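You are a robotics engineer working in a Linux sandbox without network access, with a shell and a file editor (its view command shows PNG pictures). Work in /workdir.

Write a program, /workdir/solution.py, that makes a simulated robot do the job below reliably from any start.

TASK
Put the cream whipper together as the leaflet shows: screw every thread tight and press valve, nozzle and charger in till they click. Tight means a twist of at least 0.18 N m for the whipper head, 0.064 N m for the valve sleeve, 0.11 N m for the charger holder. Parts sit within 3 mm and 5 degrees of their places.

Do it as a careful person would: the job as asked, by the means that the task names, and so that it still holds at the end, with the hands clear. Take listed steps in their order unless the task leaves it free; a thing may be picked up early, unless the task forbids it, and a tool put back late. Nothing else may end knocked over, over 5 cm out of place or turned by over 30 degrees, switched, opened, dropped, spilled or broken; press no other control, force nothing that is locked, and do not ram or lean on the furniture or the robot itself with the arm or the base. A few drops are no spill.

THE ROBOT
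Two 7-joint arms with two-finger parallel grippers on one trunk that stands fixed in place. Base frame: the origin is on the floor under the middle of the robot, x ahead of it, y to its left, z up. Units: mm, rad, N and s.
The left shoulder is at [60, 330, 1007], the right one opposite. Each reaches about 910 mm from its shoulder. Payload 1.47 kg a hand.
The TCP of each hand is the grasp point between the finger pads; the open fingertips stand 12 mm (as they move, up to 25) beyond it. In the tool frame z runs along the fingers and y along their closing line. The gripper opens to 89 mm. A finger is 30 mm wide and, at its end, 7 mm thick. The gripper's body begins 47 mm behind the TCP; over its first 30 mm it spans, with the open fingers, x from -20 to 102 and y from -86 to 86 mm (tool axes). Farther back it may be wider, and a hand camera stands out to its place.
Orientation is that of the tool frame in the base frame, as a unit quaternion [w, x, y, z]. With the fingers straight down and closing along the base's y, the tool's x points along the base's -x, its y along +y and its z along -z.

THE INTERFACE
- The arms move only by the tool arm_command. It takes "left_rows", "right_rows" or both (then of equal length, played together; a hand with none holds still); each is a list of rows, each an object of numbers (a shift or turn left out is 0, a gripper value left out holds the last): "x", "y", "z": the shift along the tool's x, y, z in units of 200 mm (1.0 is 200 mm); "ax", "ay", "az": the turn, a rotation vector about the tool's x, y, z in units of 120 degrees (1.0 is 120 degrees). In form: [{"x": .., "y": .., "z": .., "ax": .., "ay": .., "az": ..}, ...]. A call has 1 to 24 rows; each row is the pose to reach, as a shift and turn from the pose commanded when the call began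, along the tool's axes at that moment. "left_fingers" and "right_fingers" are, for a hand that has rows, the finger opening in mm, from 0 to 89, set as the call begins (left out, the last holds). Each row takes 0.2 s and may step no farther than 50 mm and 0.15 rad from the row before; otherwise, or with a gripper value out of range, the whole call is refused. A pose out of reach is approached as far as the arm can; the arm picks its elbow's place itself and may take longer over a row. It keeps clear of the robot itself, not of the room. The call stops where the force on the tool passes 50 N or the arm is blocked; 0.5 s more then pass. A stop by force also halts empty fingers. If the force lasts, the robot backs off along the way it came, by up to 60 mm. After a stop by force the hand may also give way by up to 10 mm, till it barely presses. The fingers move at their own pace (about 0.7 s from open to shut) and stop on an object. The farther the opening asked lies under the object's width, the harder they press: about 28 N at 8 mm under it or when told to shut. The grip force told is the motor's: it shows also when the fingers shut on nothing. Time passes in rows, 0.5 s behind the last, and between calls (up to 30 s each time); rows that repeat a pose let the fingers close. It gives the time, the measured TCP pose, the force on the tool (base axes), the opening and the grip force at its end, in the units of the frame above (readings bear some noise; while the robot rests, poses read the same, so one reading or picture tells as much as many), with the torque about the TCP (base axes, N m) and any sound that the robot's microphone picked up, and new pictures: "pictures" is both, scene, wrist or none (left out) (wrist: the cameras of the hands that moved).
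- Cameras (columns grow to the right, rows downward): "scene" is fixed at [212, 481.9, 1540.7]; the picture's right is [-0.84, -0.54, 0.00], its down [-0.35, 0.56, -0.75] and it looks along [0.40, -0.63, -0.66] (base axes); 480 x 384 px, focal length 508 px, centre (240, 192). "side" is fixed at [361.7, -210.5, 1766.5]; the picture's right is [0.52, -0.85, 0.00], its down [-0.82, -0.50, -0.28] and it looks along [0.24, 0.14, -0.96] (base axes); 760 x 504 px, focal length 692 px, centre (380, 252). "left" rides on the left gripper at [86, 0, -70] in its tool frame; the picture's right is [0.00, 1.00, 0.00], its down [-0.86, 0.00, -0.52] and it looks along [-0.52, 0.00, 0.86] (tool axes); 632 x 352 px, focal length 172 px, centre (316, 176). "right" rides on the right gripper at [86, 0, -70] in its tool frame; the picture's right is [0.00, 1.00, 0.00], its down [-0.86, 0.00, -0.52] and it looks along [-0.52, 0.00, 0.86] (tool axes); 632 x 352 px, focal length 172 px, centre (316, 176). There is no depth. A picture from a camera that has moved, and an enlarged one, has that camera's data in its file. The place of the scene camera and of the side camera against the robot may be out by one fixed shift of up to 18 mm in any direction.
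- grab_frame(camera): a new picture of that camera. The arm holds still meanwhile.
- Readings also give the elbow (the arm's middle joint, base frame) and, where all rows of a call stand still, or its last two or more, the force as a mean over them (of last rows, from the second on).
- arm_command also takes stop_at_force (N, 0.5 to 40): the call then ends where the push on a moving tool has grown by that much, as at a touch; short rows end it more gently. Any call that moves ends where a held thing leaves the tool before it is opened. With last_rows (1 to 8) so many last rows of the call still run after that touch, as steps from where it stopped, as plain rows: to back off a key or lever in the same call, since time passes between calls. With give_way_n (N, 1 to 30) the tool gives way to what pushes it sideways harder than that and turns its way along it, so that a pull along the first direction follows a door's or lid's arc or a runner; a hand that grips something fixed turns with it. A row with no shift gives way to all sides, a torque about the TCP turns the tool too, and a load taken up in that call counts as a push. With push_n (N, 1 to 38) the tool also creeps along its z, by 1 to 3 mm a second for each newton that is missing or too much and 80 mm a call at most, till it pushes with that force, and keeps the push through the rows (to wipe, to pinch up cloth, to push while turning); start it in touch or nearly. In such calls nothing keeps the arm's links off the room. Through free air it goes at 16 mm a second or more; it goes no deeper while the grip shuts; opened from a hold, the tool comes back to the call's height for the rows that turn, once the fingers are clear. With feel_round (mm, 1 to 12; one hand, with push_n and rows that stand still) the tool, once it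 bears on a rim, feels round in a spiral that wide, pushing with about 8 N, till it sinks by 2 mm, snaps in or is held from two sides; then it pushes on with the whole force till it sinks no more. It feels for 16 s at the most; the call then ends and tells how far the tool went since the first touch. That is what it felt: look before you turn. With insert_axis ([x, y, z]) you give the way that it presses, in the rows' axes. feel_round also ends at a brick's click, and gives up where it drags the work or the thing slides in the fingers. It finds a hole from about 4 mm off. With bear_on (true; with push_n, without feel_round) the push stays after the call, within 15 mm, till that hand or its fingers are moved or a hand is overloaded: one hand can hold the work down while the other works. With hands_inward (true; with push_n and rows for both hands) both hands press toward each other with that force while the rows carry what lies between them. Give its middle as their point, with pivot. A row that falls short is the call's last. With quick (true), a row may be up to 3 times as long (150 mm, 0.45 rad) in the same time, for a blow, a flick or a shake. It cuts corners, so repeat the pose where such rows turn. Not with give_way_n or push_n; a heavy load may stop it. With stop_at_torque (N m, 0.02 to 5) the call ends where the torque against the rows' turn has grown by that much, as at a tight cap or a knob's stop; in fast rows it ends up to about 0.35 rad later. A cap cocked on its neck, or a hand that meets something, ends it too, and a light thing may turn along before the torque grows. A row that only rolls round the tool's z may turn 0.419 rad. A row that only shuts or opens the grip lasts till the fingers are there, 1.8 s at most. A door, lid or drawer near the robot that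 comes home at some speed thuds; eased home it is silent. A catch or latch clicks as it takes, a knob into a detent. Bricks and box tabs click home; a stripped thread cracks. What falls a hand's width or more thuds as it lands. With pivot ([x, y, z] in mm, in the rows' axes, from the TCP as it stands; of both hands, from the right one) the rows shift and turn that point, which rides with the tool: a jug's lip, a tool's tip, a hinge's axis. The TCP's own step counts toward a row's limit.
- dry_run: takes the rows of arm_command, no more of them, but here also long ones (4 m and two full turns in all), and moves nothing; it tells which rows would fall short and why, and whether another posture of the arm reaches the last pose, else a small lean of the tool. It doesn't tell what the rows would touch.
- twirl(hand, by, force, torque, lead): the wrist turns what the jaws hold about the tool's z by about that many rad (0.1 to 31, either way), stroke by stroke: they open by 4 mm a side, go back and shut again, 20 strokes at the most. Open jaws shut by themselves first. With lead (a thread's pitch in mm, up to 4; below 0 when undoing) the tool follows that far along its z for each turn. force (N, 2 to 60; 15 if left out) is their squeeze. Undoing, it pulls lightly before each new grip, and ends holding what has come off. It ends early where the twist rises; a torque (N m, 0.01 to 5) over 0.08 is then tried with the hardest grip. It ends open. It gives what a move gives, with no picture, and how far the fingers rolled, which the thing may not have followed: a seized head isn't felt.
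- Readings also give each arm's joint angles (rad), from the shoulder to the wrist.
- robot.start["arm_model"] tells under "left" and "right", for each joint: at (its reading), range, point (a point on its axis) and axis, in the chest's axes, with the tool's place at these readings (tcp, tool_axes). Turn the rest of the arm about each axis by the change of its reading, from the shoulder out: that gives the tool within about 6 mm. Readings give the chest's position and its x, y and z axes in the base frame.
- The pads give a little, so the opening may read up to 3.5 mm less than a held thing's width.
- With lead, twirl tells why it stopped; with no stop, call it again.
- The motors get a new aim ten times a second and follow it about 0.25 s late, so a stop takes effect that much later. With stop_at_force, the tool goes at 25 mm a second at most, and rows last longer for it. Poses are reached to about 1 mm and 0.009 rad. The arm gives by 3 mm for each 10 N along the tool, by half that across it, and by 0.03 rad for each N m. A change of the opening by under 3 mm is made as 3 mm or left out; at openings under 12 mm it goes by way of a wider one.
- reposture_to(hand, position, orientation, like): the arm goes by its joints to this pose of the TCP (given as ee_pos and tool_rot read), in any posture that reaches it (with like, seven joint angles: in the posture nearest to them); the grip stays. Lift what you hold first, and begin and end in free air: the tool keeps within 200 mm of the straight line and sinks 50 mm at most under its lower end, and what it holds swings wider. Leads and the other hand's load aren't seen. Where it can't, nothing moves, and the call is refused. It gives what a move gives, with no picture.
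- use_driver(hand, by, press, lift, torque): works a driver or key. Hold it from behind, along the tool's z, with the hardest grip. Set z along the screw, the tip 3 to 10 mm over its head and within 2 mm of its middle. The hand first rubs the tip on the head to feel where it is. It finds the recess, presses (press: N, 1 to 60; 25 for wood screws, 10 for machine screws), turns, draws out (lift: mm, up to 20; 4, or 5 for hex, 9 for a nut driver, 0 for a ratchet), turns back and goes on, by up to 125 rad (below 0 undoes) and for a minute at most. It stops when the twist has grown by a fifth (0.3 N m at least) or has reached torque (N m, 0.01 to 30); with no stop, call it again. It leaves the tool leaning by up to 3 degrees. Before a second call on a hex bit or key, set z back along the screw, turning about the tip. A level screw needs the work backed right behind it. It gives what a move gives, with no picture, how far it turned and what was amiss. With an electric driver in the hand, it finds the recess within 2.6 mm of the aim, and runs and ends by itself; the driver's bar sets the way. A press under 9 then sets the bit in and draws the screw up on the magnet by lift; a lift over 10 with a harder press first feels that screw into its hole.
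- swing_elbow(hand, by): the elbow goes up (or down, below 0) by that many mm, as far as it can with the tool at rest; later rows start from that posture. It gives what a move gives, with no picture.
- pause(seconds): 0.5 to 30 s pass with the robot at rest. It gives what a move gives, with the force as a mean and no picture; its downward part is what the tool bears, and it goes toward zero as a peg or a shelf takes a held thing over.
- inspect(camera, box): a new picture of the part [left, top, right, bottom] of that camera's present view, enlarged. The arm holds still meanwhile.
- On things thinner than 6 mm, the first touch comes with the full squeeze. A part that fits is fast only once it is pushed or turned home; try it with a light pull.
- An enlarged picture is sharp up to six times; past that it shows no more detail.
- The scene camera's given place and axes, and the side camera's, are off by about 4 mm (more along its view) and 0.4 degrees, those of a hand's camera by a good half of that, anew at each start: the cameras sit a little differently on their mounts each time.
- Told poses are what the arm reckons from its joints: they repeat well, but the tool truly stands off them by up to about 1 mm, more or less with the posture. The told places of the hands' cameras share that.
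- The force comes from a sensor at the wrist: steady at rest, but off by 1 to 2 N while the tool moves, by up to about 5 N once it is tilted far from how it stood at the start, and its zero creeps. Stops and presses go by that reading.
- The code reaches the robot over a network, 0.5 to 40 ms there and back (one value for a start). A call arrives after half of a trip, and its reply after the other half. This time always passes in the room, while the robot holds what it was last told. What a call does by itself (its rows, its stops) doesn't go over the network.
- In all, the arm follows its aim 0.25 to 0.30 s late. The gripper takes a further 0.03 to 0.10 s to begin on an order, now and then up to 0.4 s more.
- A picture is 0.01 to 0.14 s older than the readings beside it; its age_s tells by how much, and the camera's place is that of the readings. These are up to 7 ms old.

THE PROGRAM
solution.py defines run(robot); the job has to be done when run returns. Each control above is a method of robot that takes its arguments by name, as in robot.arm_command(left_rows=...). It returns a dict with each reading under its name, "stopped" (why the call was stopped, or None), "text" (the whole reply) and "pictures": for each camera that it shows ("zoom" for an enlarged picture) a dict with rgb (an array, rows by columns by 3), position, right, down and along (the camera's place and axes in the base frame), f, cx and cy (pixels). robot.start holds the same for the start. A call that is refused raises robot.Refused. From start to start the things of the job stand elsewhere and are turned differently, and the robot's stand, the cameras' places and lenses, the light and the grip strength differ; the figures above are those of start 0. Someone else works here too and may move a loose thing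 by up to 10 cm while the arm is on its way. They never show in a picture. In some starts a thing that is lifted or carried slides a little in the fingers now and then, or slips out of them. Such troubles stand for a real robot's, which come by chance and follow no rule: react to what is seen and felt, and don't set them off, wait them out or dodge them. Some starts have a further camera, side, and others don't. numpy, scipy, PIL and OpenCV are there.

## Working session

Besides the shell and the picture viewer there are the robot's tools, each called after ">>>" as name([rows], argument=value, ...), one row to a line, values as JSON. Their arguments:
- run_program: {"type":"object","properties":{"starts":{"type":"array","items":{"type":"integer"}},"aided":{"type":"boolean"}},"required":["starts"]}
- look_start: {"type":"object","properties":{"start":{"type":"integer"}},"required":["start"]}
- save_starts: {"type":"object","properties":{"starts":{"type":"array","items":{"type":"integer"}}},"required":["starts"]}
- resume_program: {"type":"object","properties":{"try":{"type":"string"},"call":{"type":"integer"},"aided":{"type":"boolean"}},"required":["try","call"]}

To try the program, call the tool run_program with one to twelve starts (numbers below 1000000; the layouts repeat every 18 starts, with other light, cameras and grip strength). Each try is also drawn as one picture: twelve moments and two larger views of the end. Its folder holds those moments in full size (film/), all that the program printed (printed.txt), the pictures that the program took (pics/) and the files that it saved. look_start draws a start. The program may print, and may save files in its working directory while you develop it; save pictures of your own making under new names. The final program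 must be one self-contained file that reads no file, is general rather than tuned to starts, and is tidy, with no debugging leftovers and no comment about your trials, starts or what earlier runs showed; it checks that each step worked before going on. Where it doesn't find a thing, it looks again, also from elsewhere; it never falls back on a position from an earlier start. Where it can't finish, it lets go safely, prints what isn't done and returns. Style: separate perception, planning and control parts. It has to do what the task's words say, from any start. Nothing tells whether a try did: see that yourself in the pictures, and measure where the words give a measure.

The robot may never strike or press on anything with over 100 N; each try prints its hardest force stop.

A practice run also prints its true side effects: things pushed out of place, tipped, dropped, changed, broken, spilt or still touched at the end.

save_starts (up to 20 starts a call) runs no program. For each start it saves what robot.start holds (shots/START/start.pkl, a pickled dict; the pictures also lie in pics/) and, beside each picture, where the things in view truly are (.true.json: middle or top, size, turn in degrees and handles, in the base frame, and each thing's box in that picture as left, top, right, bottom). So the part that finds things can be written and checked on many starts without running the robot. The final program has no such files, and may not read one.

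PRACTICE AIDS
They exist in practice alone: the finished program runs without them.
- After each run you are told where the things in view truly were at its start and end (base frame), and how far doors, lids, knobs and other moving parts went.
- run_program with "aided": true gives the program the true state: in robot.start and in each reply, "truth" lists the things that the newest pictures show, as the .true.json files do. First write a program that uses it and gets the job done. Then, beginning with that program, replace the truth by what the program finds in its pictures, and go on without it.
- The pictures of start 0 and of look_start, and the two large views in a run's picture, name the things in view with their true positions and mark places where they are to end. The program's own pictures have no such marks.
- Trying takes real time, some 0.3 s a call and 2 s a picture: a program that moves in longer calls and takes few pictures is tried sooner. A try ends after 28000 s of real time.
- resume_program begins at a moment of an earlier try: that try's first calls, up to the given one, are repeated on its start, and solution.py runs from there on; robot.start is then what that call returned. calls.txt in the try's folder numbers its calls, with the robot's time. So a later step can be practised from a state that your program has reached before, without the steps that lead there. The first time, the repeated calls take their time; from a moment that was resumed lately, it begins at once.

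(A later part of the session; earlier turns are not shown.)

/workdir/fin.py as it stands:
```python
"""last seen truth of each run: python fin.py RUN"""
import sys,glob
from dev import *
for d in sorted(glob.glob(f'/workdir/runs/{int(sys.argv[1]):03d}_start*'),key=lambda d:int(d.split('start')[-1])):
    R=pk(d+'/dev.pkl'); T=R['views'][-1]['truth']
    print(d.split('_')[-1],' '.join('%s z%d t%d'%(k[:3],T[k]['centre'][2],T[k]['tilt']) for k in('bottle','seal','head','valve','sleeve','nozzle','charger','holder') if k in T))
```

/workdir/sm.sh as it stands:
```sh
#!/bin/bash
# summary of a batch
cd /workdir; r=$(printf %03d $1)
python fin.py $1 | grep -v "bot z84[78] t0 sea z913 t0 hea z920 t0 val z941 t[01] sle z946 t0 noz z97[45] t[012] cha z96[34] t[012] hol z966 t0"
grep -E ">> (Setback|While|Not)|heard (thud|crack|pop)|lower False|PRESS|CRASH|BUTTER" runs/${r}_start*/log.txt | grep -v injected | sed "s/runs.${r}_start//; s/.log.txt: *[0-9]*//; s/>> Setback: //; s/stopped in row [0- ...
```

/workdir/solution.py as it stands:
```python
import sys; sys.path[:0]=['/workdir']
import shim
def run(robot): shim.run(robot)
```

>>> run_program(starts=[427,445,463,430,432,433,434,435,436,438,439,440], aided=true)

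```text
start 427: the program ran to its end; ended at 1313 s after 769 calls; force stops 0; side effects: none; picture: runs/070_start427/film.png
truly, at the start (base frame, mm): whipper bottle middle [691.0, -221.0, 847.0], turned -87.0 degrees; red seal middle [601.0, -124.0, 785.0], turned -90.0 degrees; whipper head middle [644.0, 199.0, 800.0], turned 82.0 degrees; blue valve middle [529.0, 111.0, 787.0], turned 166.0 degrees; valve sleeve middle [539.0, -105.0, 791.0], turned 170.0 degrees; star nozzle middle [707.0, 151.0, 788.0], turned 148.0 degrees; cream charger middle [760.0, -56.0, 789.0], turned -89.0 degrees; charger holder middle [601.0, -270.0, 793.0], turned 60.0 degrees
truly, at the end (base frame, mm): whipper bottle middle [626.0, -292.0, 847.0], turned -92.0 degrees; red seal middle [626.0, -292.0, 913.0], turned -78.0 degrees; whipper head middle [634.0, -294.0, 920.0], turned -101.0 degrees; blue valve middle [629.0, -277.0, 941.0], turned -113.0 degrees; valve sleeve middle [629.0, -277.0, 946.0], turned -49.0 degrees; star nozzle middle [629.0, -277.0, 974.0], turned -122.0 degrees; cream charger middle [623.0, -307.0, 964.0], turned -91.0 degrees; charger holder middle [623.0, -307.0, 966.0], turned -84.0 degrees
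truly, parts that move: kitchen scale tare button slides from 0 (shut) to 2 (open) mm: -0 at the start, -0 to -0 on the way, -0 at the end; blender speed dial turns from 0 (shut) to 135 (open) degrees: 0 at the start, 0 to 0 on the way, 0 at the end; pulse button slides from 0 (shut) to 3 (open) mm: -0 at the start, -0 to -0 on the way, -0 at the end

start 445: the program ran to its end; ended at 1061 s after 623 calls; force stops 0; side effects: none; picture: runs/070_start445/film.png
truly, at the start (base frame, mm): whipper bottle middle [691.0, -221.0, 847.0], turned -87.0 degrees; red seal middle [601.0, -124.0, 785.0], turned -90.0 degrees; whipper head middle [644.0, 199.0, 800.0], turned 82.0 degrees; blue valve middle [529.0, 111.0, 787.0], turned 166.0 degrees; valve sleeve middle [539.0, -105.0, 791.0], turned 170.0 degrees; star nozzle middle [707.0, 151.0, 788.0], turned 148.0 degrees; cream charger middle [760.0, -56.0, 789.0], turned -89.0 degrees; charger holder middle [601.0, -270.0, 793.0], turned 60.0 degrees; whipper parts board middle [645.0, 25.0, 794.0], turned -90.0 degrees
truly, at the end (base frame, mm): whipper bottle middle [627.0, -290.0, 847.0], turned -92.0 degrees; red seal middle [627.0, -289.0, 913.0], turned -86.0 degrees; whipper head middle [636.0, -292.0, 920.0], turned -102.0 degrees; blue valve middle [631.0, -274.0, 941.0], turned -92.0 degrees; valve sleeve middle [631.0, -274.0, 946.0], turned -57.0 degrees; star nozzle middle [631.0, -274.0, 974.0], turned -79.0 degrees; cream charger middle [624.0, -304.0, 964.0], turned -93.0 degrees; charger holder middle [624.0, -304.0, 966.0], turned -94.0 degrees
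truly, parts that move: kitchen scale tare button slides from 0 (shut) to 2 (open) mm: -0 at the start, -0 to -0 on the way, -0 at the end; blender speed dial turns from 0 (shut) to 135 (open) degrees: 0 at the start, 0 to 0 on the way, 0 at the end; pulse button slides from 0 (shut) to 3 (open) mm: -0 at the start, -0 to -0 on the way, -0 at the end

start 463: the program ran to its end; ended at 1145 s after 668 calls; force stops 0; side effects: none; picture: runs/070_start463/film.png
truly, at the start (base frame, mm): whipper bottle middle [691.0, -221.0, 847.0], turned -87.0 degrees; red seal middle [601.0, -124.0, 785.0], turned -90.0 degrees; whipper head middle [644.0, 199.0, 800.0], turned 82.0 degrees; blue valve middle [529.0, 111.0, 787.0], turned 166.0 degrees; valve sleeve middle [539.0, -105.0, 791.0], turned 170.0 degrees; star nozzle middle [707.0, 151.0, 788.0], turned 148.0 degrees; cream charger middle [760.0, -56.0, 789.0], turned -89.0 degrees; charger holder middle [601.0, -270.0, 793.0], turned 60.0 degrees
truly, at the end (base frame, mm): whipper bottle middle [628.0, -291.0, 847.0], turned -92.0 degrees; red seal middle [628.0, -290.0, 913.0], turned -77.0 degrees; whipper head middle [636.0, -293.0, 920.0], turned -102.0 degrees; blue valve middle [631.0, -275.0, 941.0], turned -78.0 degrees; valve sleeve middle [631.0, -275.0, 946.0], turned -90.0 degrees; star nozzle middle [631.0, -276.0, 974.0], turned 97.0 degrees; cream charger middle [625.0, -305.0, 963.0], turned -90.0 degrees; charger holder middle [625.0, -305.0, 966.0], turned 178.0 degrees
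truly, parts that move: kitchen scale tare button slides from 0 (shut) to 2 (open) mm: -0 at the start, -0 to -0 on the way, -0 at the end; blender speed dial turns from 0 (shut) to 135 (open) degrees: 0 at the start, 0 to 0 on the way, 0 at the end; pulse button slides from 0 (shut) to 3 (open) mm: -0 at the start, -0 to -0 on the way, -0 at the end

start 430: the program ran to its end; ended at 1243 s after 685 calls; force stops 0; side effects: none; picture: runs/070_start430/film.png
truly, at the start (base frame, mm): whipper bottle middle [710.0, -231.0, 847.0], turned -81.0 degrees; red seal middle [552.0, 184.0, 785.0], turned -18.0 degrees; whipper head middle [597.0, -152.0, 800.0], turned -4.0 degrees; blue valve middle [582.0, 10.0, 797.0], turned 81.0 degrees; valve sleeve middle [652.0, -39.0, 801.0], turned -2.0 degrees; star nozzle middle [509.0, 20.0, 788.0], turned -177.0 degrees; cream charger middle [614.0, 168.0, 789.0], turned 79.0 degrees; charger holder middle [513.0, -26.0, 793.0], turned 155.0 degrees; whipper parts board middle [662.0, 12.0, 794.0], turned -90.0 degrees
truly, at the end (base frame, mm): whipper bottle middle [629.0, -289.0, 847.0], turned -119.0 degrees; red seal middle [630.0, -289.0, 913.0], turned -41.0 degrees; whipper head middle [638.0, -290.0, 920.0], turned -93.0 degrees; blue valve middle [630.0, -273.0, 941.0], turned -77.0 degrees; valve sleeve middle [630.0, -273.0, 946.0], turned -137.0 degrees; star nozzle middle [630.0, -273.0, 974.0], turned -69.0 degrees; cream charger middle [628.0, -304.0, 964.0], turned 163.0 degrees; charger holder middle [628.0, -304.0, 966.0], turned -79.0 degrees
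truly, parts that move: kitchen scale tare button slides from 0 (shut) to 2 (open) mm: -0 at the start, -0 to -0 on the way, -0 at the end; blender speed dial turns from 0 (shut) to 135 (open) degrees: 0 at the start, 0 to 0 on the way, 0 at the end

start 432: the program ran to its end; ended at 984 s after 595 calls; force stops 0; side effects: none; picture: runs/070_start432/film.png
truly, at the start (base frame, mm): whipper bottle middle [659.0, -172.0, 847.0], turned -69.0 degrees; red seal middle [489.0, -59.0, 785.0], turned 77.0 degrees; whipper head middle [666.0, -50.0, 802.0], turned -10.0 degrees; blue valve middle [707.0, 148.0, 787.0], turned 72.0 degrees; valve sleeve middle [546.0, -48.0, 791.0], turned -157.0 degrees; star nozzle middle [686.0, 213.0, 788.0], turned 165.0 degrees; cream charger middle [561.0, 47.0, 799.0], turned 178.0 degrees; charger holder middle [647.0, 53.0, 804.0], turned -111.0 degrees; whipper parts board middle [595.0, 75.0, 794.0], turned -90.0 degrees
truly, at the end (base frame, mm): whipper bottle middle [578.0, -338.0, 847.0], turned -109.0 degrees; red seal middle [578.0, -338.0, 913.0], turned 38.0 degrees; whipper head middle [586.0, -339.0, 920.0], turned -95.0 degrees; blue valve middle [579.0, -322.0, 941.0], turned -85.0 degrees; valve sleeve middle [579.0, -322.0, 946.0], turned -73.0 degrees; star nozzle middle [579.0, -323.0, 974.0], turned -115.0 degrees; cream charger middle [576.0, -353.0, 964.0], turned -104.0 degrees; charger holder middle [576.0, -353.0, 966.0], turned -88.0 degrees
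truly, parts that move: kitchen scale tare button slides from 0 (shut) to 2 (open) mm: -0 at the start, -0 to -0 on the way, -0 at the end; blender speed dial turns from 0 (shut) to 135 (open) degrees: 0 at the start, 0 to 0 on the way, 0 at the end; pulse button slides from 0 (shut) to 3 (open) mm: -0 at the start, -0 to -0 on the way, -0 at the end

start 433: the program ran to its end; ended at 1030 s after 611 calls; force stops 0; side effects: none; picture: runs/070_start433/film.png
truly, at the start (base frame, mm): whipper bottle middle [708.0, -292.0, 847.0], turned -96.0 degrees; red seal middle [531.0, -135.0, 785.0], turned -108.0 degrees; whipper head middle [686.0, -177.0, 800.0], turned 105.0 degrees; blue valve middle [600.0, -190.0, 787.0], turned 87.0 degrees; valve sleeve middle [693.0, 129.0, 791.0], turned 126.0 degrees; star nozzle middle [609.0, 109.0, 788.0], turned 143.0 degrees; cream charger middle [542.0, 27.0, 789.0], turned 171.0 degrees; charger holder middle [726.0, 74.0, 803.0], turned 98.0 degrees
truly, at the end (base frame, mm): whipper bottle middle [630.0, -290.0, 847.0], turned -93.0 degrees; red seal middle [630.0, -290.0, 913.0], turned -141.0 degrees; whipper head middle [639.0, -293.0, 920.0], turned -107.0 degrees; blue valve middle [635.0, -275.0, 941.0], turned -95.0 degrees; valve sleeve middle [635.0, -275.0, 946.0], turned -113.0 degrees; star nozzle middle [635.0, -275.0, 975.0], turned -132.0 degrees; cream charger middle [626.0, -304.0, 964.0], turned -142.0 degrees; charger holder middle [626.0, -304.0, 966.0], turned 54.0 degrees
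truly, parts that move: kitchen scale tare button slides from 0 (shut) to 2 (open) mm: -0 at the start, -0 to -0 on the way, -0 at the end; blender speed dial turns from 0 (shut) to 135 (open) degrees: 0 at the start, 0 to 0 on the way, 0 at the end

start 434: the program ran to its end; ended at 964 s after 586 calls; force stops 0; side effects: none; picture: runs/070_start434/film.png
truly, at the start (base frame, mm): whipper bottle middle [611.0, -212.0, 847.0], turned -86.0 degrees; red seal middle [491.0, -156.0, 785.0], turned 5.0 degrees; whipper head middle [612.0, -6.0, 810.0], turned 124.0 degrees; blue valve middle [466.0, 182.0, 787.0], turned 81.0 degrees; valve sleeve middle [671.0, -85.0, 791.0], turned 152.0 degrees; star nozzle middle [465.0, 89.0, 798.0], turned -19.0 degrees; cream charger middle [553.0, 183.0, 789.0], turned -9.0 degrees; charger holder middle [660.0, 106.0, 793.0], turned -13.0 degrees; whipper parts board middle [545.0, 25.0, 794.0], turned -90.0 degrees
truly, at the end (base frame, mm): whipper bottle middle [526.0, -366.0, 847.0], turned -84.0 degrees; red seal middle [526.0, -365.0, 913.0], turned 29.0 degrees; whipper head middle [535.0, -366.0, 920.0], turned -94.0 degrees; blue valve middle [527.0, -350.0, 941.0], turned 101.0 degrees; valve sleeve middle [527.0, -350.0, 946.0], turned -94.0 degrees; star nozzle middle [527.0, -350.0, 974.0], turned -120.0 degrees; cream charger middle [525.0, -381.0, 964.0], turned -152.0 degrees; charger holder middle [525.0, -380.0, 966.0], turned 11.0 degrees; freezer door middle [618.0, 608.0, 1265.0], turned to 0.0 degrees (shut 0.0, open 112.0)
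truly, parts that move: freezer door turns from 0 (shut) to 112 (open) degrees: 0 at the start, 0 to 0 on the way, 0 at the end; kitchen scale tare button slides from 0 (shut) to 2 (open) mm: -0 at the start, -0 to -0 on the way, -0 at the end; blender speed dial turns from 0 (shut) to 135 (open) degrees: 0 at the start, 0 to 0 on the way, 0 at the end; pulse button slides from 0 (shut) to 3 (open) mm: -0 at the start, -0 to -0 on the way, -0 at the end

start 435: the program ran to its end; ended at 991 s after 602 calls; force stops 0; side effects: none; picture: runs/070_start435/film.png
truly, at the start (base frame, mm): whipper bottle middle [711.0, -235.0, 847.0], turned -111.0 degrees; red seal middle [662.0, -58.0, 795.0], turned 132.0 degrees; whipper head middle [664.0, -138.0, 800.0], turned 89.0 degrees; blue valve middle [511.0, 136.0, 787.0], turned 127.0 degrees; valve sleeve middle [618.0, 160.0, 791.0], turned -20.0 degrees; star nozzle middle [531.0, 66.0, 788.0], turned -8.0 degrees; cream charger middle [671.0, 179.0, 789.0], turned -131.0 degrees; charger holder middle [556.0, -113.0, 794.0], turned -127.0 degrees
truly, at the end (base frame, mm): whipper bottle middle [627.0, -292.0, 847.0], turned -115.0 degrees; red seal middle [627.0, -293.0, 913.0], turned 140.0 degrees; whipper head middle [635.0, -294.0, 920.0], turned -100.0 degrees; blue valve middle [629.0, -277.0, 941.0], turned -98.0 degrees; valve sleeve middle [629.0, -277.0, 946.0], turned -137.0 degrees; star nozzle middle [629.0, -277.0, 974.0], turned 55.0 degrees; cream charger middle [624.0, -307.0, 964.0], turned -92.0 degrees; charger holder middle [624.0, -307.0, 966.0], turned -155.0 degrees
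truly, parts that move: kitchen scale tare button slides from 0 (shut) to 2 (open) mm: -0 at the start, -0 to -0 on the way, -0 at the end; blender speed dial turns from 0 (shut) to 135 (open) degrees: 0 at the start, 0 to 0 on the way, 0 at the end

start 436: the program ran to its end; ended at 907 s after 564 calls; force stops 0; side effects: none; picture: runs/070_start436/film.png
truly, at the start (base frame, mm): whipper bottle middle [620.0, -285.0, 847.0], turned -76.0 degrees; red seal middle [636.0, -163.0, 785.0], turned 90.0 degrees; whipper head middle [479.0, -123.0, 807.0], turned -8.0 degrees; blue valve middle [704.0, -163.0, 787.0], turned 74.0 degrees; valve sleeve middle [580.0, 22.0, 801.0], turned -10.0 degrees; star nozzle middle [510.0, 118.0, 788.0], turned 118.0 degrees; cream charger middle [541.0, -10.0, 799.0], turned 0.0 degrees; charger holder middle [487.0, -225.0, 794.0], turned -142.0 degrees; whipper parts board middle [572.0, -16.0, 794.0], turned -91.0 degrees
truly, at the end (base frame, mm): whipper bottle middle [532.0, -366.0, 847.0], turned -78.0 degrees; red seal middle [533.0, -365.0, 913.0], turned 111.0 degrees; whipper head middle [541.0, -364.0, 920.0], turned -73.0 degrees; blue valve middle [528.0, -351.0, 942.0], turned -61.0 degrees; valve sleeve middle [528.0, -351.0, 946.0], turned -71.0 degrees; star nozzle middle [528.0, -351.0, 974.0], turned 39.0 degrees; cream charger middle [536.0, -380.0, 964.0], turned -96.0 degrees; charger holder middle [537.0, -380.0, 966.0], turned 1.0 degrees; freezer door middle [668.0, 558.0, 1265.0], turned to 0.0 degrees (shut 0.0, open 112.0)
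truly, parts that move: freezer door turns from 0 (shut) to 112 (open) degrees: 0 at the start, 0 to 0 on the way, 0 at the end; kitchen scale tare button slides from 0 (shut) to 2 (open) mm: -0 at the start, -0 to -0 on the way, -0 at the end; blender speed dial turns from 0 (shut) to 135 (open) degrees: 0 at the start, 0 to 0 on the way, 0 at the end

start 438: the program ran to its end; ended at 1148 s after 682 calls; force stops 0; side effects: none; picture: runs/070_start438/film.png
truly, at the start (base frame, mm): whipper bottle middle [670.0, -125.0, 847.0], turned -111.0 degrees; red seal middle [560.0, -31.0, 785.0], turned 66.0 degrees; whipper head middle [528.0, 120.0, 804.0], turned 134.0 degrees; blue valve middle [750.0, 128.0, 787.0], turned -7.0 degrees; valve sleeve middle [688.0, -23.0, 791.0], turned -22.0 degrees; star nozzle middle [576.0, 259.0, 788.0], turned 96.0 degrees; cream charger middle [700.0, 267.0, 789.0], turned 145.0 degrees; charger holder middle [646.0, 157.0, 803.0], turned -113.0 degrees
truly, at the end (base frame, mm): whipper bottle middle [630.0, -290.0, 847.0], turned -115.0 degrees; red seal middle [629.0, -290.0, 913.0], turned 70.0 degrees; whipper head middle [639.0, -290.0, 920.0], turned -88.0 degrees; blue valve middle [629.0, -274.0, 941.0], turned -124.0 degrees; valve sleeve middle [629.0, -274.0, 946.0], turned -79.0 degrees; star nozzle middle [629.0, -275.0, 974.0], turned -65.0 degrees; cream charger middle [630.0, -305.0, 964.0], turned -31.0 degrees; charger holder middle [630.0, -305.0, 966.0], turned -102.0 degrees
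truly, parts that move: kitchen scale tare button slides from 0 (shut) to 2 (open) mm: -0 at the start, -0 to -0 on the way, -0 at the end; blender speed dial turns from 0 (shut) to 135 (open) degrees: 0 at the start, 0 to 0 on the way, 0 at the end

start 439: the program ran to its end; ended at 298 s after 194 calls; force stops 0; side effects: whip board is still touched; picture: runs/070_start439/film.png
truly, at the start (base frame, mm): whipper bottle middle [625.0, -49.0, 847.0], turned -75.0 degrees; red seal middle [621.0, 66.0, 793.0], turned -4.0 degrees; whipper head middle [509.0, -66.0, 800.0], turned 162.0 degrees; blue valve middle [738.0, 184.0, 787.0], turned -56.0 degrees; valve sleeve middle [461.0, 224.0, 791.0], turned 8.0 degrees; star nozzle middle [491.0, 189.0, 788.0], turned -150.0 degrees; cream charger middle [546.0, 267.0, 799.0], turned -105.0 degrees; charger holder middle [702.0, 275.0, 793.0], turned -15.0 degrees; whipper parts board middle [595.0, 175.0, 794.0], turned -90.0 degrees
truly, at the end (base frame, mm): whipper bottle middle [576.0, -336.0, 847.0], turned -75.0 degrees; red seal middle [622.0, 66.0, 793.0], turned -4.0 degrees; whipper head middle [509.0, -66.0, 800.0], turned 162.0 degrees; blue valve middle [646.0, 3.0, 787.0], turned 90.0 degrees; valve sleeve middle [544.0, 21.0, 791.0], turned -90.0 degrees; star nozzle middle [491.0, 189.0, 788.0], turned -150.0 degrees; cream charger middle [546.0, 267.0, 799.0], turned -105.0 degrees; charger holder middle [702.0, 275.0, 793.0], turned -15.0 degrees; whipper parts board middle [595.0, 175.0, 794.0], turned -90.0 degrees; kitchen scale tare button middle [754.0, 215.0, 799.0], slid to -0.0 (shut 0.0, open 2.0); kitchen scale middle [840.0, 270.0, 789.0], turned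 -90.0 degrees; leaflet middle [837.0, -56.0, 913.0], turned -90.0 degrees
truly, parts that move: kitchen scale tare button slides from 0 (shut) to 2 (open) mm: -0 at the start, -0 to -0 on the way, -0 at the end; blender speed dial turns from 0 (shut) to 135 (open) degrees: 0 at the start, 0 to 0 on the way, 0 at the end

start 440: the program ran to its end; ended at 1004 s after 599 calls; force stops 0; side effects: none; picture: runs/070_start440/film.png
truly, at the start (base frame, mm): whipper bottle middle [657.0, -213.0, 847.0], turned -80.0 degrees; red seal middle [575.0, 6.0, 791.0], turned 95.0 degrees; whipper head middle [742.0, -81.0, 806.0], turned 175.0 degrees; blue valve middle [661.0, 90.0, 797.0], turned 51.0 degrees; valve sleeve middle [742.0, -169.0, 791.0], turned -178.0 degrees; star nozzle middle [553.0, 181.0, 788.0], turned 74.0 degrees; cream charger middle [581.0, -121.0, 789.0], turned -98.0 degrees; charger holder middle [677.0, 172.0, 794.0], turned 178.0 degrees; freezer door middle [718.0, 608.0, 1265.0], turned to 0.0 degrees (shut 0.0, open 112.0)
truly, at the end (base frame, mm): whipper bottle middle [623.0, -288.0, 847.0], turned -82.0 degrees; red seal middle [624.0, -289.0, 913.0], turned 19.0 degrees; whipper head middle [632.0, -290.0, 920.0], turned -99.0 degrees; blue valve middle [626.0, -272.0, 941.0], turned -83.0 degrees; valve sleeve middle [626.0, -272.0, 946.0], turned -99.0 degrees; star nozzle middle [626.0, -273.0, 974.0], turned -75.0 degrees; cream charger middle [621.0, -303.0, 964.0], turned -72.0 degrees; charger holder middle [621.0, -303.0, 966.0], turned -113.0 degrees
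truly, parts that move: freezer door turns from 0 (shut) to 112 (open) degrees: 0 at the start, 0 to 0 on the way, 0 at the end; kitchen scale tare button slides from 0 (shut) to 2 (open) mm: -0 at the start, -0 to -0 on the way, -0 at the end; blender speed dial turns from 0 (shut) to 135 (open) degrees: 0 at the start, 0 to 0 on the way, 0 at the end; pulse button slides from 0 (shut) to 3 (open) mm: -0 at the start, -0 to -0 on the way, -0 at the end
```

```bash
cd /workdir && cp solution_v6.py solution.py; ./sm.sh 70
```

```text
start436 bot z848 t0 sea z913 t0 hea z920 t0 val z942 t0 sle z946 t0 noz z974 t0 cha z964 t1 hol z966 t0
start439 bot z847 t0 sea z793 t38 hea z800 t0 val z787 t90 sle z791 t90 noz z788 t99 cha z799 t90 hol z793 t90

427: #139 the valve has moved. #372 heard thud #373 slip r. #514 slip r. #614 heard thud #616 the holder does not show well in the hand. #618 slip r. #662 slip r.
430: #89 slip r. #332 PRESS swivel 0.70 #414 lower False off [ -1. -11. 11.1] #422 lower False off [ -0.7 -11.8 11.7] #430 lower False off [ 1. -6.3 17.7] #431 the sleeve did not go onto its seat. #555 slip r.
432: #318 PRESS swivel 0.61
434: #84 the valve has moved. #220 PRESS seal
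436: #72 slip r. #409 PRESS square
439: #141 the fingers met something on their way to the nozzle. #160 the fingers met something on their way to the nozzle. #175 the fingers met something on their way to the nozzle. #194 the fingers met something on their way to the nozzle.
445: #141 the valve has moved.
463: #465 slip r. #547 slip r.
```

```bash
cd /workdir && ls runs | tail -20 && cat runs/070_start439/log.txt | head -150
```

```text
069_start427
069_start428
069_start429
069_start431
069_start437
069_start441
069_start459
069_start477
070_start427
070_start430
070_start432
070_start433
070_start434
070_start435
070_start436
070_start438
070_start439
070_start440
070_start445
070_start463
    0 #0 -
    0 #0 SURVEY
   11 #27   survey bottle at [624.2 -47.9 847.5] tilt0 az-0 ERR[-0.8  1.1  0.5] t0
   11 #27   survey head at [508.7 -65.5 801.7] tilt1 az162 ERR[-0.3  0.5  1.7] t0 dyaw-0
   11 #27   survey seal at [620.5  67.4 794.5] tilt39 az2 ERR[-0.5  1.4  1.5] t37
   11 #27   survey holder at [700.4 277.2 795.5] tilt90 az74 ERR[-1.6  2.2  2.5] t90
   11 #27   survey charger at [544.3 268.8 799.6] tilt88 az-16 ERR[-1.7  1.8  0.6] t90
   11 #27   survey sleeve at [460.3 226.2 790.2] tilt96 az100 ERR[-0.7  2.2 -0.8] t90
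   11 #27   survey nozzle at [489.8 189.4 789.4] tilt97 az-81 ERR[-1.2  0.4  1.4] t99
   11 #27   survey valve at [737.2 185.7 788. ] tilt86 az-147 ERR[-0.8  1.7  1. ] t90
   11 #27   room 445.0 383.0 [839.9 272.1 780. ] [741.4 -54.8 780. ] [595.3 175.6 780. ]
   11 #27 -
   35 #32   see head at [508.8 -65.4 800. ] tilt0 az162 ERR[-0.2  0.6 -0. ] t0 dyaw0 s0.96 [29, 32]
   35 #32 -
   45 #36   see seal at [620.5  67.8 794.1] tilt39 az-2 ERR[-0.5  1.8  1.1] t37 s1.01 [34, 36]
   45 #36 -
   50 #40   see valve at [736.7 187.  786.8] tilt90 az-146 ERR[-1.3  3.  -0.2] t90 s0.99 [38, 40]
   50 #40 -
   57 #45   see nozzle at [489.3 190.  788.6] tilt99 az-81 ERR[-1.7  1.   0.6] t99 s0.94 [43, 45]
   57 #45 -
   61 #49   see sleeve at [459.5 225.3 791. ] tilt90 az99 ERR[-1.5  1.3 -0. ] t90 s0.96 [47, 49]
   61 #49 -
   73 #57   see holder at [700.9 279.  793.4] tilt90 az75 ERR[-1.1  4.   0.4] t90 s1.09 [52, 54, 57]
   73 #57 -
   78 #61   see charger at [544.3 268.7 800.3] tilt90 az-15 ERR[-1.7  1.7  1.3] t90 s0.94 [59, 61]
   78 #61 -
   84 #65   see bottle at [624.  -47.7 847.5] tilt0 az-0 ERR[-1.   1.3  0.5] t0 s1.04 [63, 65]
   84 #65 PICK right bottle cost0.0 open55 lean0
   88 #68   confirm bottle at [623.8 -47.9 847.5] tilt0 az-0 ERR[-1.2  1.1  0.5] t0
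   95 #72   holds w42.4 f28.1
   95 #72 PUT [ 575.  -335.   847.5]
  108 #77 -
  122 #90   see valve at [738.1 184.3 786.8] tilt90 az-147 ERR[ 0.1  0.3 -0.2] t90 s0.88 [88, 90]
  122 #90 PICK left valve cost1.6 open22 lean0
  129 #93   confirm valve at [738.1 184.1 786.8] tilt90 az-147 ERR[ 0.1  0.1 -0.2] t90
  135 #97   holds w13.2 f26.6
  135 #97 PUT [645.    3.  786.8]
  145 #101 -
  157 #109   see valve at [644.2   5.6 786.8] tilt90 az2 ERR[-1.8  2.6 -0.2] t90 s0.90 [107, 109]
  157 #109 -
  162 #113   see sleeve at [459.4 225.3 791. ] tilt90 az99 ERR[-1.6  1.3 -0. ] t90 s0.91 [111, 113]
  162 #113 PICK right sleeve cost0.1 open35 lean0
  166 #116   confirm sleeve at [459.6 225.1 791. ] tilt90 az100 ERR[-1.4  1.1 -0. ] t90
  172 #120   holds w21.6 f24.1
  172 #120 PUT [545.  23. 791.]
  181 #124 -
  185 #128   see sleeve at [543.9  22.5 791. ] tilt90 az-2 ERR[-0.1  1.5  0. ] t90 s0.79 [126, 128]
  185 #128 -
  198 #136   see nozzle at [491.  188.5 788.6] tilt99 az-81 ERR[ 0.  -0.5  0.6] t99 s0.88 [133, 136]
  198 #136 PICK left nozzle cost1.7 open44 lean9
  202 #139   confirm nozzle at [491.1 188.5 788.6] tilt99 az-81 ERR[ 0.1 -0.5  0.6] t99
  206 #141 >> Setback: the fingers met something on their way to the nozzle.
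  208 #142 -
  222 #150   see charger at [545.2 268.  803.3] tilt90 az-15 ERR[-0.8  1.   4.3] t90 s0.92 [148, 150]
  222 #150 -
  229 #154   see nozzle at [489.9 190.1 788.6] tilt99 az-81 ERR[-1.1  1.1  0.6] t99 s0.91 [152, 154]
  229 #154 PICK right nozzle cost0.7 open31 lean2
  234 #158   confirm nozzle at [490.  190.  788.6] tilt99 az-82 ERR[-1.   1.   0.6] t99
  238 #160 >> Setback: the fingers met something on their way to the nozzle.
  240 #161 -
  246 #165   see charger at [544.  268.5 803.5] tilt90 az-19 ERR[-2.   1.5  4.5] t90 s0.97 [163, 165]
  246 #165 -
  253 #170   see nozzle at [489.5 190.2 788.6] tilt99 az-82 ERR[-1.5  1.2  0.6] t99 s0.94 [167, 170]
  253 #170 PICK right nozzle cost0.8 open26 lean2
  258 #173   confirm nozzle at [489.7 190.4 788.6] tilt99 az-82 ERR[-1.3  1.4  0.6] t99
  262 #175 >> Setback: the fingers met something on their way to the nozzle.
  264 #176 -
  272 #181   see charger at [544.6 268.4 802.2] tilt90 az-15 ERR[-1.4  1.4  3.2] t90 s0.93 [179, 181]
  272 #181 -
  288 #189   see nozzle at [491.1 188.7 788.6] tilt99 az-80 ERR[ 0.1 -0.3  0.6] t99 s0.90 [186, 189]
  288 #189 PICK left nozzle cost1.5 open23 lean2
  294 #192   confirm nozzle at [491.  188.7 788.6] tilt99 az-81 ERR[ 0.  -0.3  0.6] t99
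  298 #194 >> Setback: the fingers met something on their way to the nozzle.
  298 #194 END real 325s cpu 55s
```

```bash
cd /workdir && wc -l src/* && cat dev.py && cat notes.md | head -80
```

```text
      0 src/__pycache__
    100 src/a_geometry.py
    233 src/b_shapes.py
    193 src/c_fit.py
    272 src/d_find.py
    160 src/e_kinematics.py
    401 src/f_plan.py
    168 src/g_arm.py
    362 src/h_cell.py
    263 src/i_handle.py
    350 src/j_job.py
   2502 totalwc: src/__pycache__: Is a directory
```

```bash
cd /workdir && cat dev.py; ls; ls runs/070_start439 runs/070_start439/pics | head -80; sed -n 1,400p runs/070_start439/trace.txt | grep -n -E "^ *(13[6-9]|14[0-2]|15[5-9]|16[01]|17[2-6]|19[1-4])\b" | head -40
```

```text
import pickle,json,glob,numpy as np,cv2
def load(s): return pickle.load(open(f'/workdir/shots/{s}/start.pkl','rb'))
def truth(s):
    T={}
    for f in glob.glob(f'/workdir/shots/{s}/pics/*.true.json'):
        for t in json.load(open(f))['things']: T[t['name']]=t
    return T
def proj(p,X):
    d=np.asarray(X,float)-np.asarray(p['position'])
    z=d@np.asarray(p['along'])
    return np.stack([p['cx']+p['f']*(d@np.asarray(p['right']))/z,p['cy']+p['f']*(d@np.asarray(p['down']))/z],-1)
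def ortho(p,z=780,xr=(350,1000),yr=(-500,600),res=2):
    xs=np.arange(xr[1],xr[0],-res);ys=np.arange(yr[1],yr[0],-res)
    X=np.stack(np.broadcast_arrays(xs[:,None],ys[None],z),-1)
    uv=proj(p,X).astype(np.float32)-0.5
    return cv2.remap(p['rgb'],uv[...,0],uv[...,1],cv2.INTER_LINEAR)
def grid(ims,n):
    h=max(i.shape[0] for i in ims);w=max(i.shape[1] for i in ims)
    ims=[np.pad(i,((0,h-i.shape[0]),(0,w-i.shape[1]),(0,0))) for i in ims]
    while len(ims)%n: ims.append(np.zeros_like(ims[0]))
    return np.vstack([np.hstack(ims[i:i+n]) for i in range(0,len(ims),n)])
def save(name,rgb): cv2.imwrite(f'/workdir/view/{name}.png',np.ascontiguousarray(rgb[:,:,::-1]))
def pic(path):
    p=json.load(open(path.replace('.png','.json')))
    p={k:(np.array(v) if isinstance(v,list) else v) for k,v in p.items()}
    p['rgb']=cv2.imread(path)[:,:,::-1].copy();return p
def plane(p,o,ex,ey,xr,yr,res,step=10,lab=True):
    xs=np.arange(xr[0],xr[1],res);ys=np.arange(yr[0],yr[1],res)
    X=np.asarray(o,float)+xs[None,:,None]*np.asarray(ex)+ys[:,None,None]*np.asarray(ey)
    uv=proj(p,X).astype(np.float32)-0.5
    im=cv2.remap(p['rgb'],uv[...,0],uv[...,1],cv2.INTER_CUBIC)
    im=(255*(im/255.)**0.6).astype(np.uint8);ov=im.copy()
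    for x in np.arange(np.ceil(xr[0]/step)*step,xr[1],step):
        u=int(round((x-xr[0])/res));cv2.line(ov,(u,0),(u,im.shape[0]),(0,255,255),1)
        if lab:cv2.putText(im,'%g'%x,(u+1,10),0,0.33,(255,255,0),1)
    for y in np.arange(np.ceil(yr[0]/step)*step,yr[1],step):
        v=int(round((y-yr[0])/res));cv2.line(ov,(0,v),(im.shape[1],v),(0,255,255),1)
        if lab:cv2.putText(im,'%g'%y,(0,v-1),0,0.33,(255,255,0),1)
    return cv2.addWeighted(im,0.75,ov,0.25,0)
def pk(f): return pickle.load(open(f,'rb'))
def data(s): return pk(f'/workdir/runs/00{6 if s<9 else 7}_start{s}/data.pkl')
def mk(p,mount=None,wood=None):
    from c_fit import View,CAMERA_MOUNT
    return View(p,p['tcp'][0],p.get('w',88.8),mount or CAMERA_MOUNT,wood)
def mosaic(D,h,mount=None):
    from c_fit import stitch
    return mk(stitch(D[h+'_full'],D[h+'_tiles']),mount)
def top(v,z=790,xr=(380,900),yr=(-450,480),res=1.0):
    xs=np.arange(xr[1],xr[0],-res);ys=np.arange(yr[1],yr[0],-res)
    X=np.stack(np.broadcast_arrays(xs[:,None],ys[None],z),-1)
    return cv2.remap(v.rgb,v.project(X).astype(np.float32),None,cv2.INTER_LINEAR)
import sys; sys.path.insert(0,'/workdir/src'); np.set_printoptions(precision=2,suppress=True)

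def draw(v,items,centre=None,size=None,out=None,gamma=0.7):
    """items: (shape,pose[,colour])"""
    from c_fit import visible
    k=1 if size is None else out/size
    im=(255*(v.rgb/255.)**gamma).astype(np.uint8); o=np.zeros(2)
    if centre is not None:
        u=v.project(np.asarray(centre,float)); o=u-size/2
        im=cv2.warpAffine(im,np.array([[k,0,-o[0]*k],[0,k,-o[1]*k]]),(out,out),flags=cv2.INTER_CUBIC)
    im=np.ascontiguousarray(im)
    for it in items:
        ol=it[0] if len(it)==1 else visible(it[0].outline(it[1],v.camera.p,2.0),v)
        for u in (v.project(ol.points)-o)*k: cv2.circle(im,(int(round(u[0]*4)),int(round(u[1]*4))),3,it[2] if len(it)>2 else (0,255,0),-1,cv2.LINE_AA,2)
    return im
def txt(im,t,y=11): cv2.putText(im,t,(2,y),0,0.4,(255,255,0),1,cv2.LINE_AA); return im
def over(s,D=None):
    from a_geometry import Pose
    D=D or data(s); M=pk('/workdir/mounts.pkl')
    return [mosaic(D,h,Pose(*M[s,h])) for h in('left','right')],D['truth']
def rdir(r): return glob.glob(f'/workdir/runs/{int(r):03d}_start*')[0] if str(r).isdigit() else f'/workdir/runs/{r}'
_R={}
def rec(r):
    if r not in _R: _R[r]=pk(rdir(r)+'/dev.pkl')
    return _R[r]
def rview(r,n):
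    from c_fit import View,Pose
    e=[v for v in rec(r)['views'] if v['n']==n][-1]
    rgb=cv2.imdecode(e['rgb'],1) if e['rgb'] is not None else cv2.imread(sorted(glob.glob(rdir(r)+'/pics/*_zoom.png'),key=lambda f:int(f.split('/')[-1].split('_')[0]))[e['k']])[:,:,::-1].copy()
    v=View(dict(e['meta'],rgb=rgb),e['tcp'],e['opening'],Pose(*e['mount']),e['wood']); v.e=e; v.n=n; return v
def cell_at(r,n):
    """Cell rebuilt from a saved state"""
    import shim,h_cell
    st=rec(r)['states']; n=max(k for k in st if k<=n); d=st[n]
    class R: start=d['readings']
    c=h_cell.Cell(R); shim.undump(c,d); c.T=d['T']; shim.S.log=sys.stdout; return c
def film(r,ks,n=3,f=0.5):
    fs=sorted(glob.glob(rdir(r)+'/film/*.png')); save('a',grid([cv2.resize(cv2.imread(fs[k])[:,:,::-1],None,fx=f,fy=f,interpolation=cv2.INTER_AREA) for k in ks],n))
__pycache__
base0.py
build.py
c0.py
c1.py
c2.py
c3.py
c4.py
c5.py
c6.py
c7.py
cal.pkl
collect1.py
dev.py
dry.py
e.py
e1.py
e2.py
e3.py
e4.py
e5.py
e6.py
ed.py
fin.py
final.py
fl.py
g.py
gs.py
hd.py
hd2.py
ih.py
ih2.py
ih3.py
ih4.py
ihs.py
k0.py
k1.py
k2.py
k3.py
lg.py
lw.py
mounts.pkl
mt.py
ng.py
nw.py
p0.py
p1.py
pics
q1.py
q2.py
rc.py
ref.pkl
resume_solution.py
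runs
s1.py
s2.py
s3.py
s4.py
shim.py
shim_solution.py
shots
sl.py
sm.sh
solution.py
solution_v1.py
solution_v2.py
solution_v3.py
solution_v4.py
solution_v5.py
solution_v6.py
src
src_ctx10
src_ctx11
src_ctx13
src_ctx14
src_ctx8
start0
sv.py
t0.py
t1.py
t10.py
t11.py
t5.py
t6.py
t7.py
t8.py
t9.py
t_104.py
t_seal.py
t_seal2.py
t_site.py
tb.py
tr.sh
unused.py
v.py
view
xp.py
xs.py
yw.py
runs/070_start439:
calls.txt
dev.pkl
film
film.png
log.txt
pics
printed.txt
solution.py
trace.txt

runs/070_start439/pics:
000_left.json
000_left.png
000_right.json
000_right.png
000_scene.json
000_scene.png
000_side.json
000_side.png
004_zoom.json
004_zoom.png
005_zoom.json
005_zoom.png
006_zoom.json
006_zoom.png
008_zoom.json
008_zoom.png
009_zoom.json
009_zoom.png
010_zoom.json
010_zoom.png
011_zoom.json
011_zoom.png
012_zoom.json
012_zoom.png
013_zoom.json
013_zoom.png
014_zoom.json
014_zoom.png
015_zoom.json
015_zoom.png
016_zoom.json
016_zoom.png
017_zoom.json
017_zoom.png
019_zoom.json
019_zoom.png
020_zoom.json
020_zoom.png
021_zoom.json
021_zoom.png
022_zoom.json
022_zoom.png
023_zoom.json
023_zoom.png
024_zoom.json
024_zoom.png
025_zoom.json
025_zoom.png
026_zoom.json
026_zoom.png
027_zoom.json
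027_zoom.png
028_zoom.json
028_zoom.png
031_zoom.json
031_zoom.png
034_zoom.json
034_zoom.png
037_zoom.json
037_zoom.png
039_zoom.json
039_zoom.png
042_zoom.json
042_zoom.png
044_zoom.json
044_zoom.png
048_zoom.json
048_zoom.png
81:137 200.6 l arm_c grip<spread<pick p[374.9 119.2 867.6] b-18 l17 dq0.03 F[ 0.   0.  -0.5] Tz-0.010 w44.4/0.1   
82:138 202.5 l arm_c take_route<travel<pick p[492.8 178.5 854.6] b9 l9 dq0.07 F[ 0.1  0.  -0.6] Tz0.000 w44.4/0.2   
83:140 203.4 l arm_c go<pick<relay p[492.1 179.2 845.6] b9 l9 dq0.07 F[ 0.2 -0.1 -0.7] Tz0.010 w44.4/0.0   
84:141 206.5 l arm_c touch<pick<relay p[492.1 183.6 817.5] b9 l9 dq0.07 F[ 0.   0.  -0.3] Tz0.000 w44.4/0.1  the force on the tool changed by as much as was asked  
85:142 208.4 l arm_c go<get_clear<recover p[491.4 183.9 867.4] b9 l9 dq0.07 F[ 0.1 -0.3 -0.6] Tz0.000 w44.4/0.1   
94:155 230.7 r arm_c grip<spread<pick p[533.2  85.3 871.1] b50 l17 dq0.02 F[ 0.7  0.4 -0.1] Tz0.010 w37.6/0.2   
95:156 231.6 r arm_c grip<spread<pick p[533.2  85.3 871.1] b50 l17 dq0.02 F[ 0.7  0.4 -0.1] Tz0.010 w30.8/0.0   
96:157 234.0 r arm_c take_route<travel<pick p[487.8 202.1 853.1] b99 l1 dq0.14 F[0.  0.2 0.4] Tz0.000 w30.8/0.1   
97:159 234.9 r arm_c go<pick<relay p[488.  202.4 845.1] b98 l1 dq0.14 F[0.  0.4 0.7] Tz-0.010 w30.8/0.1   
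98:160 238.0 r arm_c touch<pick<relay p[488.3 203.3 816.3] b98 l1 dq0.14 F[-0.3  0.1  1.4] Tz-0.010 w30.8/0.1  the force on the tool changed by as much as was asked  
99:161 240.0 r arm_c go<get_clear<recover p[488.  203.1 865.8] b98 l2 dq0.15 F[0.4 0.2 0.4] Tz0.000 w30.8/0.2   
106:172 258.5 r arm_c take_route<travel<pick p[488.1 197.4 852.1] b-81 l1 dq0.09 F[ 0.   0.  -0.1] Tz0.000 w25.6/0.1   
107:174 259.4 r arm_c go<pick<relay p[488.6 197.8 845.3] b-81 l1 dq0.09 F[0.2 0.3 0.6] Tz-0.010 w25.6/0.1   
108:175 262.5 r arm_c touch<pick<relay p[489.1 198.5 816.4] b-82 l1 dq0.09 F[-0.7  0.   1.7] Tz-0.030 w25.6/0.1  the force on the tool changed by as much as was asked  
109:176 264.5 r arm_c go<get_clear<recover p[489.4 197.  866.3] b-82 l1 dq0.09 F[0.3 0.4 0.1] Tz0.000 w25.6/0.0   
120:191 294.3 l arm_c take_route<travel<pick p[490.6 195.7 852.5] b100 l2 dq0.06 F[ 0.2 -0.4 -0.5] Tz0.000 w23.2/0.0   
121:193 295.2 l arm_c go<pick<relay p[489.4 196.4 844.9] b100 l2 dq0.06 F[ 0.3 -0.2 -0.4] Tz0.000 w23.2/0.0   
122:194 298.3 l arm_c touch<pick<relay p[489.3 196.9 814.5] b100 l2 dq0.06 F[-0.2  0.3  0.4] Tz0.000 w23.2/0.1  the force on the tool changed by as much as was asked  
```

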